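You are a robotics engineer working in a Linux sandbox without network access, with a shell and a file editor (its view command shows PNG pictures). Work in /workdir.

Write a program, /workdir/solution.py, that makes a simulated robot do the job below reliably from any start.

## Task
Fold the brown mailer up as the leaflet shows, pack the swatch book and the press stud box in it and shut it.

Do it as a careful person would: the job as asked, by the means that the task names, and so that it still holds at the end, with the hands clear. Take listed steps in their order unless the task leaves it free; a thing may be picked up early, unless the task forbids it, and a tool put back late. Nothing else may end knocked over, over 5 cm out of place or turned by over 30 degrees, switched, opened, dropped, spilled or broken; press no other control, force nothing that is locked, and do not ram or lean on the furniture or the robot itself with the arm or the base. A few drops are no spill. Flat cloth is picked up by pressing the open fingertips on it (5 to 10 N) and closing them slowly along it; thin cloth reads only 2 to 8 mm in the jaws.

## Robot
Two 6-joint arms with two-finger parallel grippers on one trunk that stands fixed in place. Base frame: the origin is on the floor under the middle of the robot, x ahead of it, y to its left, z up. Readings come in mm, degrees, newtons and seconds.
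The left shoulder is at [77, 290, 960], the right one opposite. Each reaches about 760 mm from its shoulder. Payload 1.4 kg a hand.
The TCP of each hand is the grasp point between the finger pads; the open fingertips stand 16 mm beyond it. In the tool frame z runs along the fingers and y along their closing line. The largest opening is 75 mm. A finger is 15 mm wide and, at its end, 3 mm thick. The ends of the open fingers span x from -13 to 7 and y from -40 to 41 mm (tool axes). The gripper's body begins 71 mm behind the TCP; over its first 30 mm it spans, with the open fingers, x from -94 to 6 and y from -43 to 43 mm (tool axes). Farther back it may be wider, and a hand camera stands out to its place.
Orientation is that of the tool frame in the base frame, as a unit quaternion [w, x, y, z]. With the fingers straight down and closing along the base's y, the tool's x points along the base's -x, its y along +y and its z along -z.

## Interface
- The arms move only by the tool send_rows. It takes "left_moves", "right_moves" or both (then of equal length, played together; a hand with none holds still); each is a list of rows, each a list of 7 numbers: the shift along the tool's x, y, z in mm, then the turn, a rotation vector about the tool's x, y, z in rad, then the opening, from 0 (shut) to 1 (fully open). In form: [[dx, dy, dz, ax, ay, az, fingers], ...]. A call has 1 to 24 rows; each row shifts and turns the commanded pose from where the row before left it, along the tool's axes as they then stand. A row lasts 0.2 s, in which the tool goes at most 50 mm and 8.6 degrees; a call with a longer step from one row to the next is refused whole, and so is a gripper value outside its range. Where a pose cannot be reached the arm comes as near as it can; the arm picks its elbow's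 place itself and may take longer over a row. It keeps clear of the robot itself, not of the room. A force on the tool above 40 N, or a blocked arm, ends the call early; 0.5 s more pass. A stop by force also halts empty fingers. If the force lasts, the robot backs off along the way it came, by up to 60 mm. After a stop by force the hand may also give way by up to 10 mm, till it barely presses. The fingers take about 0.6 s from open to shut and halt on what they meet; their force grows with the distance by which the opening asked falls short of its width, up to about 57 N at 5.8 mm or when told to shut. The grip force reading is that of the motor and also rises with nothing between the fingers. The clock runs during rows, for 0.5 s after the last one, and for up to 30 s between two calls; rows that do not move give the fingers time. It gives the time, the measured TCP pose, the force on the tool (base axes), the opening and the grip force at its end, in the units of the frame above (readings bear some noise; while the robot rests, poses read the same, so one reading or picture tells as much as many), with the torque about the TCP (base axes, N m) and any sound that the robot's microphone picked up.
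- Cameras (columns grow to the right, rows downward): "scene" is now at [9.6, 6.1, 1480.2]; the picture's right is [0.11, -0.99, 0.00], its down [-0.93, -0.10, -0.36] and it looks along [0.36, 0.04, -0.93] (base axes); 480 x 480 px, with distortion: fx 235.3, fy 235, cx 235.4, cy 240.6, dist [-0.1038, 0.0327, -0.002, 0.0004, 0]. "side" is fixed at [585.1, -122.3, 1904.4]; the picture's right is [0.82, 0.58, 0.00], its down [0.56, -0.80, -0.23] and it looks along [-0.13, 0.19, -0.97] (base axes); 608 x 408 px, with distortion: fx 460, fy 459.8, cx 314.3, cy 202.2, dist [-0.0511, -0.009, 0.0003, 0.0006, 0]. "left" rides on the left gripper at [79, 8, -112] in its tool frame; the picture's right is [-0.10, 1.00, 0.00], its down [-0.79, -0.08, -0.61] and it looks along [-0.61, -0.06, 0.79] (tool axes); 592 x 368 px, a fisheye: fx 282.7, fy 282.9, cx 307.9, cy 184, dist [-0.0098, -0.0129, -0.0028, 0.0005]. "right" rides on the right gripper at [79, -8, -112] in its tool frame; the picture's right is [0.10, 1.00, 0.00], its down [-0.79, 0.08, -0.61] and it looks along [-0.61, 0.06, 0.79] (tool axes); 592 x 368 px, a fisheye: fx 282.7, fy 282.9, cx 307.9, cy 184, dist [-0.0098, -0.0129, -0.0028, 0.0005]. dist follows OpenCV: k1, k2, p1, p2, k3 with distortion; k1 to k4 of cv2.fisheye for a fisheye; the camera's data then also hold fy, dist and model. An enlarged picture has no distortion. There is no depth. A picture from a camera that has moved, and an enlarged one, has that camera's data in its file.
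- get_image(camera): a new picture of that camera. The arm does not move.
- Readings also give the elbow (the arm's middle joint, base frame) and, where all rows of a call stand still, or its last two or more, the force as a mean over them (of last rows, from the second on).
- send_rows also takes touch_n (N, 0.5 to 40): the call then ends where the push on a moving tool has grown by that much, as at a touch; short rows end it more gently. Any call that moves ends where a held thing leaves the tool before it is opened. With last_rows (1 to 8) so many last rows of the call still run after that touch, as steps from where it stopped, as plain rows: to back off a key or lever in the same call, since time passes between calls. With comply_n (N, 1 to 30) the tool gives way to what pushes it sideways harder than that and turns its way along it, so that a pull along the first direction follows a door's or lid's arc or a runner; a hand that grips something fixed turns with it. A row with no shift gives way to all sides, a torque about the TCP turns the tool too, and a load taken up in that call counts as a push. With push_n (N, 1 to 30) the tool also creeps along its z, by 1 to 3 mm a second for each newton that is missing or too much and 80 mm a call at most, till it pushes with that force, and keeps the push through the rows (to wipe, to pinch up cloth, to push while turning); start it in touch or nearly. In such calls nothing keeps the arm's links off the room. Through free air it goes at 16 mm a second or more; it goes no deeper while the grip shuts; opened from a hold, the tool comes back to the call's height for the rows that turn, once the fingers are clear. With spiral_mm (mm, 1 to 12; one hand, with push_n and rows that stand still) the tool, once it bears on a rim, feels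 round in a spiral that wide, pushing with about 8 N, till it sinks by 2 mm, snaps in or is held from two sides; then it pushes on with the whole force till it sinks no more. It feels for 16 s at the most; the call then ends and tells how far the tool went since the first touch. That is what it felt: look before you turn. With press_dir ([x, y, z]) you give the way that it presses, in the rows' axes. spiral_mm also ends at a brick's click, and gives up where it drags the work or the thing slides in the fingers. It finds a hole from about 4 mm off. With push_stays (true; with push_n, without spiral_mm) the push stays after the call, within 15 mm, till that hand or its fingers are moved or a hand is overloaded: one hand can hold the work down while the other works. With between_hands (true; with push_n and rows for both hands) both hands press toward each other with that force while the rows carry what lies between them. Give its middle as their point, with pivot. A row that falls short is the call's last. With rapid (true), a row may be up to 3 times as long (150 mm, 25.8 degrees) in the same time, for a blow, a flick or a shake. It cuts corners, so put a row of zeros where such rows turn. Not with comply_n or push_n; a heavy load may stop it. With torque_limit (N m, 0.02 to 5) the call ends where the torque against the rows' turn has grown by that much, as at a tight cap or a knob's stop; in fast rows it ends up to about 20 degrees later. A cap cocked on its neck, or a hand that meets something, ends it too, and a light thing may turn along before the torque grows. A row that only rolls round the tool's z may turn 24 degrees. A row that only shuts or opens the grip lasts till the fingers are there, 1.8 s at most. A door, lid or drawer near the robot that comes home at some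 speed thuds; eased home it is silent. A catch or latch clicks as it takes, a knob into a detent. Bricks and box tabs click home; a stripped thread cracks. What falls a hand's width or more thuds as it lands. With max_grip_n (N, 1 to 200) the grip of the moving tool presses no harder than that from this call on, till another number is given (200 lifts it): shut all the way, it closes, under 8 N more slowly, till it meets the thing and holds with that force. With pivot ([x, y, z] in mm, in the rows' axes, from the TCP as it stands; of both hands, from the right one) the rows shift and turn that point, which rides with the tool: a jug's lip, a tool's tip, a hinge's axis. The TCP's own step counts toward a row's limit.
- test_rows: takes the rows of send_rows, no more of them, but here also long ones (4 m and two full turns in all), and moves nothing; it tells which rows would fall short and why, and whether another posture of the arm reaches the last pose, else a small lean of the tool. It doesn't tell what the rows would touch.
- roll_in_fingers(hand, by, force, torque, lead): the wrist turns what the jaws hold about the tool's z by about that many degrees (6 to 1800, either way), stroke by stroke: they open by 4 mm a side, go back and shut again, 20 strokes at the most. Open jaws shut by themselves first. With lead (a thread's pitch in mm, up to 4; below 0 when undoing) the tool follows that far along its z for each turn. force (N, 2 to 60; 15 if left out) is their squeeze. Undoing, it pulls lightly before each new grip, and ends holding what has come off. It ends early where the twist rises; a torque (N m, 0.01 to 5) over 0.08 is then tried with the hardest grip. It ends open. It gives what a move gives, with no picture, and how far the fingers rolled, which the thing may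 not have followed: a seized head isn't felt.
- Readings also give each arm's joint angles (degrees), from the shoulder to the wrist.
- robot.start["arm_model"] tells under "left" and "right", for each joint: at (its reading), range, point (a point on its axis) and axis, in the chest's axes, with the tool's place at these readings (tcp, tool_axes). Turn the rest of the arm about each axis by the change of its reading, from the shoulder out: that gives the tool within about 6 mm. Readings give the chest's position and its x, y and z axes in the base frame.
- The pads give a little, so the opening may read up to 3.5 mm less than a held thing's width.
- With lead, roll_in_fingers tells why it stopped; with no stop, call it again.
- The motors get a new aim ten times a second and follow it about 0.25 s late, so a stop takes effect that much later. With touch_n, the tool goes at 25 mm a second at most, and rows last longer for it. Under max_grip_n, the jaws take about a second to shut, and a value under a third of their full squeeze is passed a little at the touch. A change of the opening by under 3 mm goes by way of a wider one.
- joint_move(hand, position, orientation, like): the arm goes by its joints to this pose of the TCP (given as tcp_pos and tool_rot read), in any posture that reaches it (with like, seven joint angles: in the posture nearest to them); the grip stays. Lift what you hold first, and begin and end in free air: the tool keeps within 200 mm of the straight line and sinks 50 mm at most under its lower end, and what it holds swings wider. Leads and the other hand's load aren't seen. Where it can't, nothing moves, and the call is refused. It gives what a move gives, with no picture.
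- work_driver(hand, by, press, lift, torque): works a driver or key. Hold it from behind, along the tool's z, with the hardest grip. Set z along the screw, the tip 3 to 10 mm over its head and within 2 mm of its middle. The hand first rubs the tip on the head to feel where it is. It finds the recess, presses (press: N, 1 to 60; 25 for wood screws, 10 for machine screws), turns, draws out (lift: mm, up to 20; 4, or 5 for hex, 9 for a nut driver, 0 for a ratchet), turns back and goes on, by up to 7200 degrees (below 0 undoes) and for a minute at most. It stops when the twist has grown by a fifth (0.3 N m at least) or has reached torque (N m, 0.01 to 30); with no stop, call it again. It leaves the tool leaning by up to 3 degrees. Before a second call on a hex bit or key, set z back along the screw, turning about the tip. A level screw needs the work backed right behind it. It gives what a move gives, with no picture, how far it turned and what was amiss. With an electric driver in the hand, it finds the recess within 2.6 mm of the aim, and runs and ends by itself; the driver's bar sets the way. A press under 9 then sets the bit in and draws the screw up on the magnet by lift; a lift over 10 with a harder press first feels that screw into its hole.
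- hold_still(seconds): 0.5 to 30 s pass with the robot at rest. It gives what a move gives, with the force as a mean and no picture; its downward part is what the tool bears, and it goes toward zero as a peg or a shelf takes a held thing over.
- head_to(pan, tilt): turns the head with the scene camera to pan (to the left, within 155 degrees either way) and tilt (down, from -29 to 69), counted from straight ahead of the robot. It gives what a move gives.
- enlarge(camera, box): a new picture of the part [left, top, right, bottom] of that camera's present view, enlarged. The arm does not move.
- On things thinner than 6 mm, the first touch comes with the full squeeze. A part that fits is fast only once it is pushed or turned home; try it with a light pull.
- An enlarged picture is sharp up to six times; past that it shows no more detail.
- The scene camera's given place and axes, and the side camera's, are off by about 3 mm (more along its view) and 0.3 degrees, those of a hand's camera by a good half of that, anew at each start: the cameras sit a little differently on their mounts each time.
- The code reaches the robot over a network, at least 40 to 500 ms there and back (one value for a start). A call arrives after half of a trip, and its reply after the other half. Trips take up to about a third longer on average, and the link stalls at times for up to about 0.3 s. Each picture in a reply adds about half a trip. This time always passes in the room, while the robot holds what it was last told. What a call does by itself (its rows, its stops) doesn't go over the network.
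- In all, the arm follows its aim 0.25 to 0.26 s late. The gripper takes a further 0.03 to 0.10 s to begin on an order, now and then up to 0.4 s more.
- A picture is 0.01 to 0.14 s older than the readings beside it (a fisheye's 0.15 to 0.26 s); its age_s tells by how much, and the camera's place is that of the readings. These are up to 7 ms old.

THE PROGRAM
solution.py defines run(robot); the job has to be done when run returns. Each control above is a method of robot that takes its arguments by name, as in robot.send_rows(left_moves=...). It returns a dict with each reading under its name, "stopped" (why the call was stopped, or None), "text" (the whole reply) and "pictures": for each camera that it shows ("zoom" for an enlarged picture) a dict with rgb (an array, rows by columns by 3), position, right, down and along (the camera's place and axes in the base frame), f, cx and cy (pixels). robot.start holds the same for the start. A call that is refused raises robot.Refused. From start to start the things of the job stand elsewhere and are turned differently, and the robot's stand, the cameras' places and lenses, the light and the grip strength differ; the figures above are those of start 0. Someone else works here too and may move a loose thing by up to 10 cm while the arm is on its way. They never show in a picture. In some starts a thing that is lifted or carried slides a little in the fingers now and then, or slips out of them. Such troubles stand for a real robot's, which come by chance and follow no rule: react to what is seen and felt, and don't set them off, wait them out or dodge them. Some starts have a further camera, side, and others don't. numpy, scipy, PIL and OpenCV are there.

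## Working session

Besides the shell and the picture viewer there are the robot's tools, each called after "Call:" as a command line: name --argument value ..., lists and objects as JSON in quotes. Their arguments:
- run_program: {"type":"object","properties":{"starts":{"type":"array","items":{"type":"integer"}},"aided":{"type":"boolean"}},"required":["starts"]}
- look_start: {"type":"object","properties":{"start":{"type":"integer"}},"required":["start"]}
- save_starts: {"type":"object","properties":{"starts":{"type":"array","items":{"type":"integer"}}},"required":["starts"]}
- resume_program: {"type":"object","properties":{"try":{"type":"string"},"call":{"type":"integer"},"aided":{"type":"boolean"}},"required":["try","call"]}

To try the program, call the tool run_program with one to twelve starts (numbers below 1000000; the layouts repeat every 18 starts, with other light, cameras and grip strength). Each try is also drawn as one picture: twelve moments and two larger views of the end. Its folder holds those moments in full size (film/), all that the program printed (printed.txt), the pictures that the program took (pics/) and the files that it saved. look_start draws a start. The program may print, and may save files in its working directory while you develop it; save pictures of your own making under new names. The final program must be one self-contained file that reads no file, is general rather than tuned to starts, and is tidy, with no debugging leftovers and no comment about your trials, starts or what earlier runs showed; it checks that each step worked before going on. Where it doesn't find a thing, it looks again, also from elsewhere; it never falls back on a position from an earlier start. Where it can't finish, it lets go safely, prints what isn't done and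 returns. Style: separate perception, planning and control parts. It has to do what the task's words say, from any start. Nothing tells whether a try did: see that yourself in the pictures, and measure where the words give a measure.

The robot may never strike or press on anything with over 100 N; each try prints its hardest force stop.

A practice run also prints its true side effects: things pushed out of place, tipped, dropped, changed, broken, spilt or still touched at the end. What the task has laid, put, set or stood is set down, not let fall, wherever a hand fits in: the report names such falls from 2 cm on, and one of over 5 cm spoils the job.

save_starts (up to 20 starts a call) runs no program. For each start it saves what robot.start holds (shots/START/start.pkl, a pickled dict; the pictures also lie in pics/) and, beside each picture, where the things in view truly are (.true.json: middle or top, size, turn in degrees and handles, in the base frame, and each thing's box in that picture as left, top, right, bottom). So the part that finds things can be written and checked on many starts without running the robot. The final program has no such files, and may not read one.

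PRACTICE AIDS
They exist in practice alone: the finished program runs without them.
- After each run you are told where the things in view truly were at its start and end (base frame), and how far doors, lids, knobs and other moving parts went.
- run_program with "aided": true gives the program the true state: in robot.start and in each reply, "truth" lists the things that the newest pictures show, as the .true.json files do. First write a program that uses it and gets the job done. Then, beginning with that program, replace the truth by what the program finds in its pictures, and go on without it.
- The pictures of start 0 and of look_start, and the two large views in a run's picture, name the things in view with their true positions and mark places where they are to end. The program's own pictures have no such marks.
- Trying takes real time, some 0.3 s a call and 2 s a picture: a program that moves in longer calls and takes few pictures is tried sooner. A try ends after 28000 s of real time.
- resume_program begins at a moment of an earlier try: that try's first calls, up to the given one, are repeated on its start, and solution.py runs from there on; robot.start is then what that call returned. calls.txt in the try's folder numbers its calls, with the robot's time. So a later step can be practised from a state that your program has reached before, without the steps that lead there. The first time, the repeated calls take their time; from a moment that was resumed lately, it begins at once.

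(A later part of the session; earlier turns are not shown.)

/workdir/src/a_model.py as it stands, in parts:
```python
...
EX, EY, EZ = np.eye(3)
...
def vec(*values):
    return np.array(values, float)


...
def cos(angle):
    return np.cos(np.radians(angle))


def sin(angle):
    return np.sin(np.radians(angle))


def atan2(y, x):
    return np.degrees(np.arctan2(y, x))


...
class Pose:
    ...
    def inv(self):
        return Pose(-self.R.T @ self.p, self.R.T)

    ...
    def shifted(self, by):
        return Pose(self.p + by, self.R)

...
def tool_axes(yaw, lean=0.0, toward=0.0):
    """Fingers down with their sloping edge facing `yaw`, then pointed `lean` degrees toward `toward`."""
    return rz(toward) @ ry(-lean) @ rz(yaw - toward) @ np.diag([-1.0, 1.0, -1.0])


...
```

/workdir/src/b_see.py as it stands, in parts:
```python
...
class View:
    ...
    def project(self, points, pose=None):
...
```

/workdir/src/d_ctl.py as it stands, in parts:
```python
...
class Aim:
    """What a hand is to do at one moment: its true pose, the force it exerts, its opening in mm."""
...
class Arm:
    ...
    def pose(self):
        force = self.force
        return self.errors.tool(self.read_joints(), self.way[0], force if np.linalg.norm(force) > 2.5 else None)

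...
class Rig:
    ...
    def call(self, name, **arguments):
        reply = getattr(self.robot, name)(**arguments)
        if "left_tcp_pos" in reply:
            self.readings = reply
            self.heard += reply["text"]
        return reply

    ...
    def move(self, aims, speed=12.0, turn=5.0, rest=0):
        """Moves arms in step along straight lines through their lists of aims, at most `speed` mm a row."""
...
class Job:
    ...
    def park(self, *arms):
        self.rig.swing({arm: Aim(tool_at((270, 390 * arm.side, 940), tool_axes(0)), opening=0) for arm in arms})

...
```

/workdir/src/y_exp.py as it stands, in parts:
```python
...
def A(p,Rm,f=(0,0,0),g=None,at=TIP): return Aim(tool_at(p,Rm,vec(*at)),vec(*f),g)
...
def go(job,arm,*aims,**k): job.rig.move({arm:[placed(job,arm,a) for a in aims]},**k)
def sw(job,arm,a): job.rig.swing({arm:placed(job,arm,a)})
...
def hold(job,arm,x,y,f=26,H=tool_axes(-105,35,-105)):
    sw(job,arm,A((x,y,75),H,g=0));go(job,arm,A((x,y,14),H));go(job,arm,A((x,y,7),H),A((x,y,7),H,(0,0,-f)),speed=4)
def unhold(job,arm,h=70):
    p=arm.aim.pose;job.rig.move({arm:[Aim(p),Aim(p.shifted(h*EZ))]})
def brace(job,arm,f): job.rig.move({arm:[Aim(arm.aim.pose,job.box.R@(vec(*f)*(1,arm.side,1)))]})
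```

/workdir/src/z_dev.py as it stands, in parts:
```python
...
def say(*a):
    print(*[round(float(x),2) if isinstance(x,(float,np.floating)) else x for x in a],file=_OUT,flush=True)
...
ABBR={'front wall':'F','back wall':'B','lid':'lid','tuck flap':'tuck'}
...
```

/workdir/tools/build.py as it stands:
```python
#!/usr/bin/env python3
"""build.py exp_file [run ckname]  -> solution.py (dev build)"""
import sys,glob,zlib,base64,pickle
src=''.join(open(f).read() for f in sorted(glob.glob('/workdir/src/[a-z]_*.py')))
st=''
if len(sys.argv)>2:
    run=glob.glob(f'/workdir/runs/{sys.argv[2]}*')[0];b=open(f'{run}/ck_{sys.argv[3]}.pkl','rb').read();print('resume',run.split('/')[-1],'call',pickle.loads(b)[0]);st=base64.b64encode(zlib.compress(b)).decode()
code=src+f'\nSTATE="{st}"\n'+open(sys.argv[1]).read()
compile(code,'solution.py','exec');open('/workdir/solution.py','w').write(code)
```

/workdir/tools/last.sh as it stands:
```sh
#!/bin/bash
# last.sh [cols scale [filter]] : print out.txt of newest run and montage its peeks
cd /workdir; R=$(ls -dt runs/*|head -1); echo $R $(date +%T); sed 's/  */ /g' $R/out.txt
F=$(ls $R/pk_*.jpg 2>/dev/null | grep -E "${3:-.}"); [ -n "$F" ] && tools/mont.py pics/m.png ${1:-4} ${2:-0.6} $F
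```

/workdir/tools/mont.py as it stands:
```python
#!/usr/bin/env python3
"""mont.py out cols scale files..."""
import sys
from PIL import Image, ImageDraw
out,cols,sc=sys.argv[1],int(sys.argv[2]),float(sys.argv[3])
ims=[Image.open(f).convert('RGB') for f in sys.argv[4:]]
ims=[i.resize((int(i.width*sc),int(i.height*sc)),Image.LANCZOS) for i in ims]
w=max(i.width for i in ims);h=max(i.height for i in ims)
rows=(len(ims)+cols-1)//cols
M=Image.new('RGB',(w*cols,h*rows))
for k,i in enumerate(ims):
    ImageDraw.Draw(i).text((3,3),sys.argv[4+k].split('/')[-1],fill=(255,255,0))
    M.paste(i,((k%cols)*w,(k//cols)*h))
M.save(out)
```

```bash
cd /workdir && cat > exp/e11.py <<'E'
def experiment(job):
    rig=job.rig;L,R=rig.arms
    hold(job,L,0,15,17,tool_axes(-25,50,-115))
    def ang(n):
        r=rig.call('enlarge',camera='scene',box=BOX);return {ABBR[t['name'][13:]]:t['now'] for t in r['truth'] if 'moves' in t}.get(n)
    c=job.scene.project(job.box((0,-125,0)));BOX=[int(v) for v in np.r_[c-40,c+40]]
    at=(0,-3,16)
    for nm,X,lean0,dl,P,steps,sp in(('const',-86,1,0,4,(2,4,6,8,10,12),2),('lean',-86,1,1,4,(2,4,6,8,10,12),2),('neg',-86,-6,0,4,(4,8,12),2),('fast',-86,1,0,6,(12,),5),('far',86,1,0,6,(5,10,15,20,30,40,50),2)):
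        def ear(th):
            out=vec(0,cos(th),sin(th));n=vec(0,-sin(th),cos(th))
            return A(vec(X,100,1.4)+55*out-1.4*n,tool_axes(0,lean0+th*dl,-90),-P*out,at=at)
        E=tool_axes(0,lean0,-90)
        go(job,R,A((X,166,25),E,g=0,at=at),A((X,163,8),E,at=at))
        go(job,R,A((X,161,0),E,(0,0,-1),at=at),A((X,155,0),E,(0,-1.5,-1.5),at=at),A((X,155,0),E,(0,-P,-1.5),at=at),speed=4,rest=3);say(nm)
        for th in (0,)+steps:
            if th: go(job,R,ear(th),speed=sp,rest=3)
            a=ang('Rfe' if X<0 else 'Rbe');say(' ',th,a,job.box.inv()(R.pose((0,3,16))),R.force)
            if th>3 and a<1: break
        p=R.aim.pose;rig.move({R:[Aim(p),Aim(p.shifted(vec(0,-25,5)))]})
E
tools/build.py exp/e11.py 016 canon
```

```text
resume 016_start13 call 58
```

Call:
resume_program --try "016_start13" --call 58 --aided true

```text
start 13: the program ran to its end; ended at 205 s after 70 calls; force stops 0; side effects: mailer is still touched; picture: runs/018_start13/film.png
truly, at the start (base frame, mm): brown mailer middle [373.0, 2.0, 741.0], turned -81.0 degrees; swatch book middle [355.0, 390.0, 748.0], turned 65.0 degrees; brown mailer inside top [377.0, 2.0, 743.0], turned -81.0 degrees; press stud box middle [308.0, -296.0, 749.0], turned 6.0 degrees; brown mailer left wall top middle [347.0, 168.0, 741.0], turned to 0.0 degrees (shut 90.0, open 0.0); brown mailer left inner wall middle [342.0, 200.0, 741.0], turned to 0.0 degrees (shut 90.0, open 0.0); brown mailer left outer wall middle [353.0, 134.0, 741.0], turned to -0.0 degrees (shut 90.0, open 0.0); brown mailer left back ear middle [441.0, 140.0, 741.0], turned to 0.0 degrees (shut 90.0, open 0.0); brown mailer left front ear middle [267.0, 113.0, 741.0], turned to -0.0 degrees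 (shut 90.0, open 0.0); brown mailer right front ear middle [305.0, -136.0, 741.0], turned to -0.0 degrees (shut 90.0, open 0.0); brown mailer right outer wall middle [394.0, -131.0, 741.0], turned to -0.0 degrees (shut 90.0, open 0.0); brown mailer right wall top middle [399.0, -164.0, 741.0], turned to 0.0 degrees (shut 90.0, open 0.0); brown mailer front wall middle [285.0, -12.0, 741.0], turned to 0.0 degrees (shut 90.0, open 0.0); brown mailer left lid wing middle [532.0, 142.0, 741.0], turned to 0.0 degrees (shut 90.0, open 0.0); brown mailer right inner wall middle [404.0, -197.0, 741.0], turned to 0.0 degrees (shut 90.0, open 0.0); brown mailer back wall middle [462.0, 15.0, 741.0], turned to -0.0 degrees (shut 90.0, open 0.0)
truly, at the end (base frame, mm): brown mailer middle [392.0, 0.0, 741.0], turned -89.0 degrees; swatch book middle [355.0, 390.0, 748.0], turned 65.0 degrees; brown mailer inside top [396.0, 1.0, 743.0], turned -89.0 degrees; press stud box middle [308.0, -296.0, 749.0], turned 6.0 degrees; brown mailer right back ear middle [482.0, -124.0, 745.0], turned to 8.5 degrees (shut 90.0, open 0.0); brown mailer back wall middle [481.0, 2.0, 741.0], turned to 0.0 degrees (shut 90.0, open 0.0); brown mailer front wall middle [303.0, -1.0, 742.0], turned to 0.0 degrees (shut 90.0, open 0.0); brown mailer right wall top middle [395.0, -167.0, 742.0], turned to 0.1 degrees (shut 90.0, open 0.0); brown mailer right outer wall middle [394.0, -134.0, 742.0], turned to 0.0 degrees (shut 90.0, open 0.0); brown mailer left outer wall middle [389.0, 134.0, 742.0], turned to 0.0 degrees (shut 90.0, open 0.0); brown mailer right inner wall middle [396.0, -201.0, 742.0], turned to 0.0 degrees (shut 90.0, open 0.0); brown mailer right lid wing middle [572.0,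 -111.0, 742.0], turned to 0.0 degrees (shut 90.0, open 0.0); brown mailer left back ear middle [478.0, 128.0, 742.0], turned to 0.0 degrees (shut 90.0, open 0.0); brown mailer left front ear middle [301.0, 125.0, 742.0], turned to 0.0 degrees (shut 90.0, open 0.0); brown mailer left wall top middle [389.0, 168.0, 742.0], turned to 0.1 degrees (shut 90.0, open 0.0); brown mailer lid middle [569.0, 4.0, 742.0], turned to -0.0 degrees (shut 90.0, open 0.0)
truly, parts that move: brown mailer left wall top turns from 90 (shut) to 0 (open) degrees: 0 at the start, 0 to 0.1 on the way, 0.1 at the end; brown mailer left inner wall turns from 90 (shut) to 0 (open) degrees: 0 at the start, 0 to 0 on the way, 0 at the end; brown mailer left outer wall turns from 90 (shut) to 0 (open) degrees: -0 at the start, -0 to 0.1 on the way, 0 at the end; brown mailer left back ear turns from 90 (shut) to 0 (open) degrees: 0 at the start, 0 to 0.1 on the way, 0 at the end; brown mailer left front ear turns from 90 (shut) to 0 (open) degrees: -0 at the start, -0 to -0 on the way, 0 at the end; brown mailer right front ear turns from 90 (shut) to 0 (open) degrees: -0 at the start, -0 to 11.6 on the way, 0 at the end; brown mailer right outer wall turns from 90 (shut) to 0 (open) degrees: -0 at the start, -0 to 0.1 on the way, 0 at the end; brown mailer right wall top turns from 90 (shut) to 0 (open) degrees: 0 at the start, 0 to 0.1 on the way, 0.1 at the end
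```

```bash
cd /workdir && tools/last.sh 5 0.6
```

```text
runs/018_start13 16:00:15
const
 0 -0.0 [ -86.1 -155.2 0.1] [ 1.1 4.6 -1.8]
 2 3.4 [ -83.9 -154.2 3.5] [-0.6 3.8 0.9]
 4 5.3 [ -84.5 -154. 5.5] [-0.1 4.1 0.6]
 6 6.3 [ -84.6 -153.8 6.4] [-0.1 3.9 0.2]
 8 8.1 [ -84.6 -153.5 8.1] [0.1 3.6 0.7]
 10 10.6 [ -84.4 -153. 10.3] [-0.2 3.5 0.5]
 12 11.2 [ -84.6 -153.2 11.1] [0.3 3.5 0.8]
lean
 0 -0.0 [ -86.2 -154.9 0.1] [ 0.9 4.8 -1.8]
 2 1.8 [ -84.7 -152.4 2.2] [-0.5 2.4 0.7]
 4 4.6 [ -84.9 -152.1 4.8] [-0.5 2.6 1.2]
 6 5.5 [ -84.8 -152.3 5.8] [-0.4 2.7 0.7]
 8 8.2 [ -83.8 -151.8 8.4] [-0.9 2.4 0.7]
 10 9.4 [ -84.4 -151.9 9.6] [-0.6 2.5 0.8]
 12 11.6 [ -83.4 -151.2 11.6] [-1.2 2.4 0.7]
neg
 0 -0.0 [ -86.4 -155.5 0.1] [ 0.3 5.3 -2.9]
 4 4.6 [ -85.2 -154.1 4.3] [-0. 3.3 0.8]
 8 7.2 [ -85.5 -153.8 7. ] [0.1 3.8 0.8]
 12 11.2 [ -85.6 -153.4 10.7] [0.3 4. 0.7]
fast
 0 0.0 [ -89. -155.5 0.2] [ 1.4 7.1 -2. ]
 12 10.1 [ -87.3 -153.1 10.3] [0.1 5.2 0.5]
far
 0 0.0 [ 85.7 -155.7 0.2] [ 1.2 7. -2.8]
 5 2.9 [ 87.1 -155. 3. ] [0.2 6.2 0.4]
 10 4.5 [ 88.3 -154.5 4.7] [-1.1 6.1 0.2]
 15 9.3 [ 87.6 -154. 9.3] [-0.3 6. 0.3]
 20 10.9 [ 87.8 -153.4 10.7] [-0.5 5.6 0.3]
 30 17.2 [ 87.8 -152.2 16.8] [-0.7 5.4 0.1]
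 40 8.5 [ 86.8 -116.7 30.2] [0.6 1.7 0.1]
 50 8.5 [ 89.8 -113.5 35. ] [1.2 0.3 0.1]
```

```bash
cd /workdir
cat > exp/e12.py <<'E'
def experiment(job):
    rig=job.rig;L,R=rig.arms
    def ang(*n):
        r=rig.call('enlarge',camera='scene',box=BOX);d={ABBR[t['name'][13:]]:t['now'] for t in r['truth'] if 'moves' in t};return [d.get(k) for k in n]
    for Wk,Hd,tests in((R,L,(('Rfe',-86,1,6),('Rbe',86,1.6,6),('F',0,1.3,10))),(L,R,(('Lfe',-86,2.2,6),('Lbe',86,1.3,8)))):
      hold(job,Hd,10,0,18,tool_axes(-25,50,-115))
      c=job.scene.project(job.box((-20,100*Wk.side,0)));BOX=[int(v) for v in np.r_[c-45,c+45]]
      for nm,X,dl,P in tests:
        if nm=='F': h,o,ln,yaw,at,ft=vec(-59,62,1.4),-EX,61.3,-90,(0,3,16),3.1;brace(job,Hd,(-4.5,0,-18))
        else: h,o,ln,yaw,at,ft=vec(X,100,1.4),EY,55,0,(0,-3,16),1
        tw=atan2(-o[1],-o[0])
        def ear(th):
            out=o*cos(th)+EZ*sin(th);n=EZ*cos(th)-o*sin(th)
            return A(h+ln*out-1.4*n,tool_axes(yaw,min(1+th*dl,45 if nm!='F' else 32),tw),-P*out+n*ft*min(1,th/8),at=at)
        E=tool_axes(yaw,1,tw);e=h+ln*o-1.4*EZ
        sw(job,Wk,A(e+11*o+80*EZ,E,g=0,at=at));go(job,Wk,A(e+8*o+8*EZ,E,at=at))
        go(job,Wk,A(e+6*o,E,(0,0,-1),at=at),A(e,E,-1.5*o-1.5*EZ,at=at),A(e,E,-P*o-1.5*EZ,at=at),speed=4,rest=3);say(nm,dl,P)
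        for th in (8,16,24,32,40):
            go(job,Wk,ear(th-4),ear(th),speed=3,turn=3,rest=3)
            a=ang(nm)[0];p=job.box.inv()(Wk.pose(vec(*at)*(1,Wk.side,1)))*(1,Wk.side,1)-h;say(' ',th,a,'r',p@o*cos(a)+p[2]*sin(a),'n',p[2]*cos(a)-p@o*sin(a),Wk.force)
            if a<th*.5: break
        p=Wk.aim.pose;rig.move({Wk:[Aim(p),Aim(p.shifted(job.box.R@(o*(1,Wk.side,1))*25))]});say('  rest',ang(nm))
        rig.move({Wk:[Aim(Wk.aim.pose.shifted(50*EZ))]})
      unhold(job,Hd);job.park(L,R)
E
tools/build.py exp/e12.py 016 canon
```

```text
resume 016_start13 call 58
```

Call:
resume_program --try "016_start13" --call 58 --aided true

```text
start 13: the program ran to its end; ended at 228 s after 61 calls; force stops 0; side effects: none; picture: runs/019_start13/film.png
truly, at the start (base frame, mm): brown mailer middle [373.0, 2.0, 741.0], turned -81.0 degrees; swatch book middle [355.0, 390.0, 748.0], turned 65.0 degrees; brown mailer inside top [377.0, 2.0, 743.0], turned -81.0 degrees; press stud box middle [308.0, -296.0, 749.0], turned 6.0 degrees; brown mailer left wall top middle [347.0, 168.0, 741.0], turned to 0.0 degrees (shut 90.0, open 0.0); brown mailer left inner wall middle [342.0, 200.0, 741.0], turned to 0.0 degrees (shut 90.0, open 0.0); brown mailer left outer wall middle [353.0, 134.0, 741.0], turned to -0.0 degrees (shut 90.0, open 0.0); brown mailer left back ear middle [441.0, 140.0, 741.0], turned to 0.0 degrees (shut 90.0, open 0.0); brown mailer left front ear middle [267.0, 113.0, 741.0], turned to -0.0 degrees (shut 90.0, open 0.0); brown mailer right front ear middle [305.0, -136.0, 741.0], turned to -0.0 degrees (shut 90.0, open 0.0); brown mailer right outer wall middle [394.0, -131.0, 741.0], turned to -0.0 degrees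 (shut 90.0, open 0.0); brown mailer right wall top middle [399.0, -164.0, 741.0], turned to 0.0 degrees (shut 90.0, open 0.0); brown mailer front wall middle [285.0, -12.0, 741.0], turned to 0.0 degrees (shut 90.0, open 0.0); brown mailer left lid wing middle [532.0, 142.0, 741.0], turned to 0.0 degrees (shut 90.0, open 0.0); brown mailer right inner wall middle [404.0, -197.0, 741.0], turned to 0.0 degrees (shut 90.0, open 0.0); brown mailer back wall middle [462.0, 15.0, 741.0], turned to -0.0 degrees (shut 90.0, open 0.0)
truly, at the end (base frame, mm): brown mailer middle [393.0, -1.0, 741.0], turned -89.0 degrees; swatch book middle [355.0, 390.0, 748.0], turned 65.0 degrees; brown mailer inside top [397.0, -1.0, 743.0], turned -89.0 degrees; press stud box middle [308.0, -296.0, 749.0], turned 6.0 degrees; brown mailer left inner wall middle [388.0, 200.0, 742.0], turned to -0.0 degrees (shut 90.0, open 0.0); brown mailer right inner wall middle [398.0, -202.0, 742.0], turned to 0.0 degrees (shut 90.0, open 0.0); brown mailer right wall top middle [397.0, -169.0, 742.0], turned to 0.0 degrees (shut 90.0, open 0.0); brown mailer left wall top middle [388.0, 167.0, 742.0], turned to 0.1 degrees (shut 90.0, open 0.0); brown mailer right front ear middle [308.0, -129.0, 742.0], turned to 0.1 degrees (shut 90.0, open 0.0); brown mailer left front ear middle [301.0, 123.0, 742.0], turned to 0.0 degrees (shut 90.0, open 0.0); brown mailer right outer wall middle [396.0, -135.0, 742.0], turned to 0.1 degrees (shut 90.0, open 0.0); brown mailer left outer wall middle [389.0, 133.0, 742.0], turned to 0.2 degrees (shut 90.0, open 0.0); mailer leaflet middle [622.0, 466.0, 873.0], turned -94.0 degrees; brown mailer left back ear middle [478.0, 128.0, 742.0], turned to 0.0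 degrees (shut 90.0, open 0.0); brown mailer right back ear middle [484.0, -125.0, 742.0], turned to 0.0 degrees (shut 90.0, open 0.0); brown mailer front wall middle [303.0, -3.0, 742.0], turned to 0.1 degrees (shut 90.0, open 0.0)
truly, parts that move: brown mailer left wall top turns from 90 (shut) to 0 (open) degrees: 0 at the start, 0 to 0.1 on the way, 0.1 at the end; brown mailer left inner wall turns from 90 (shut) to 0 (open) degrees: 0 at the start, 0 to 0 on the way, -0 at the end; brown mailer left outer wall turns from 90 (shut) to 0 (open) degrees: -0 at the start, -0 to 0.2 on the way, 0.2 at the end; brown mailer left back ear turns from 90 (shut) to 0 (open) degrees: 0 at the start, 0 to 8 on the way, 0 at the end; brown mailer left front ear turns from 90 (shut) to 0 (open) degrees: -0 at the start, -0 to 9.4 on the way, 0 at the end; brown mailer right front ear turns from 90 (shut) to 0 (open) degrees: -0 at the start, -0 to 8.5 on the way, 0.1 at the end; brown mailer right outer wall turns from 90 (shut) to 0 (open) degrees: -0 at the start, -0 to 0.1 on the way, 0.1 at the end; brown mailer right wall top turns from 90 (shut) to 0 (open) degrees: 0 at the start, 0 to 0.1 on the way, 0 at the end
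```

```bash
cd /workdir && tools/last.sh 5 0.6
```

```text
runs/019_start13 16:02:49
Rfe 1 6
 8 8.5 r 52.84 n -0.67 [-0.8 4.9 0.7]
 16 0.0 r 30.45 n 22.98 [-0.7 -0.1 0.5]
 rest [0.0]
Rbe 1.6 6
 8 7.6 r 52.04 n -0.5 [-0.8 4.8 0.3]
 16 0.0 r 26.24 n 20.6 [-1. -0.2 0.1]
 rest [0.0]
F 1.3 10
 8 7.7 r 59.49 n -1.42 [8.5 0.3 2. ]
 16 0.0 r 9.38 n 42.57 [-0.4 -0.2 0.3]
 rest [0.0]
Lfe 2.2 6
 8 9.4 r 52.33 n 0.25 [-0.2 -5.2 0.5]
 16 0.0 r 35.98 n 23.37 [-0.1 0.1 -0.8]
 rest [0.0]
Lbe 1.3 8
 8 8.0 r 52.79 n -0.28 [-1.9 -6.7 0.3]
 16 0.0 r 14.14 n 22.94 [-1.4 -0.2 0.2]
 rest [0.0]
```

```bash
cd /workdir && ls -la . src exp tools && wc -l src/* tools/*
```

```text
.:
total 92
drwxr-xr-x  9 agent agent  4096 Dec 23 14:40 .
drwxr-xr-x 22 root  root   4096 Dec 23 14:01 ..
drwxr-xr-x  2 agent agent  4096 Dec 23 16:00 exp
drwxr-xr-x  2 agent agent  4096 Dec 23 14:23 pics
drwxr-xr-x 22 agent agent  4096 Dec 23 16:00 runs
drwxr-xr-x 20 agent agent  4096 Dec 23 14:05 shots
-rw-r--r--  1 agent agent 47032 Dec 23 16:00 solution.py
drwxr-xr-x  2 agent agent  4096 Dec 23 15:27 src
drwxr-xr-x  3 agent agent  4096 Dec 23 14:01 start0
drwxr-xr-x  2 agent agent  4096 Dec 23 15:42 tools

exp:
total 56
drwxr-xr-x 2 agent agent 4096 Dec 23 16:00 .
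drwxr-xr-x 9 agent agent 4096 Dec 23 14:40 ..
-rw-r--r-- 1 agent agent 1064 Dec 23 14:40 e1.py
-rw-r--r-- 1 agent agent 2166 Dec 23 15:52 e10.py
-rw-r--r-- 1 agent agent 1263 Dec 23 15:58 e11.py
-rw-r--r-- 1 agent agent 1674 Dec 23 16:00 e12.py
-rw-r--r-- 1 agent agent 1226 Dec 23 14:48 e2.py
-rw-r--r-- 1 agent agent 1717 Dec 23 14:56 e3.py
-rw-r--r-- 1 agent agent 1372 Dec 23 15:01 e4.py
-rw-r--r-- 1 agent agent 1957 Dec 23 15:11 e5.py
-rw-r--r-- 1 agent agent  888 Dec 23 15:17 e6.py
-rw-r--r-- 1 agent agent 1604 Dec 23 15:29 e7.py
-rw-r--r-- 1 agent agent 1676 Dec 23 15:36 e8.py
-rw-r--r-- 1 agent agent 2482 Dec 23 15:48 e9.py

src:
total 68
drwxr-xr-x 2 agent agent 4096 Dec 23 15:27 .
drwxr-xr-x 9 agent agent 4096 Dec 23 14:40 ..
-rw-r--r-- 1 agent agent 9348 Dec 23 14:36 a_model.py
-rw-r--r-- 1 agent agent 9868 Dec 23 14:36 b_see.py
-rw-r--r-- 1 agent agent 9596 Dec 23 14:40 d_ctl.py
-rw-r--r-- 1 agent agent 1458 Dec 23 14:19 dev.py
-rw-r--r-- 1 agent agent 3456 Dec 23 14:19 kin.py
-rw-r--r-- 1 agent agent 2348 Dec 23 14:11 lib0.py
-rw-r--r-- 1 agent agent 2817 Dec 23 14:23 vis0.py
-rw-r--r-- 1 agent agent 1196 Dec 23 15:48 y_exp.py
-rw-r--r-- 1 agent agent 3840 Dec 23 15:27 z_dev.py

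tools:
total 56
drwxr-xr-x 2 agent agent 4096 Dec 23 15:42 .
drwxr-xr-x 9 agent agent 4096 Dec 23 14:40 ..
-rwxr-xr-x 1 agent agent  577 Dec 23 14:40 build.py
-rw-r--r-- 1 agent agent 1275 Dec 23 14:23 cal1.py
-rw-r--r-- 1 agent agent 2286 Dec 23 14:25 cal2.py
-rwxr-xr-x 1 agent agent 2831 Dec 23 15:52 dry.py
-rw-r--r-- 1 agent agent 2376 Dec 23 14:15 fitfk.py
-rw-r--r-- 1 agent agent 2022 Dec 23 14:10 geo1.py
-rwxr-xr-x 1 agent agent  299 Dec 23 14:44 last.sh
-rwxr-xr-x 1 agent agent  335 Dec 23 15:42 log.py
-rwxr-xr-x 1 agent agent  580 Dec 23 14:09 mont.py
-rw-r--r-- 1 agent agent 1287 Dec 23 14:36 t1.py
-rw-r--r-- 1 agent agent 1239 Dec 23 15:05 t2.py
-rw-r--r-- 1 agent agent 1661 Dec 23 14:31 tip1.py
  258 src/a_model.py
  200 src/b_see.py
  202 src/d_ctl.py
   27 src/dev.py
   58 src/kin.py
   39 src/lib0.py
   38 src/vis0.py
   21 src/y_exp.py
   66 src/z_dev.py
    9 tools/build.py
   23 tools/cal1.py
   34 tools/cal2.py
   37 tools/dry.py
   36 tools/fitfk.py
   32 tools/geo1.py
    4 tools/last.sh
    5 tools/log.py
   14 tools/mont.py
   19 tools/t1.py
   17 tools/t2.py
   27 tools/tip1.py
 1166 total
```

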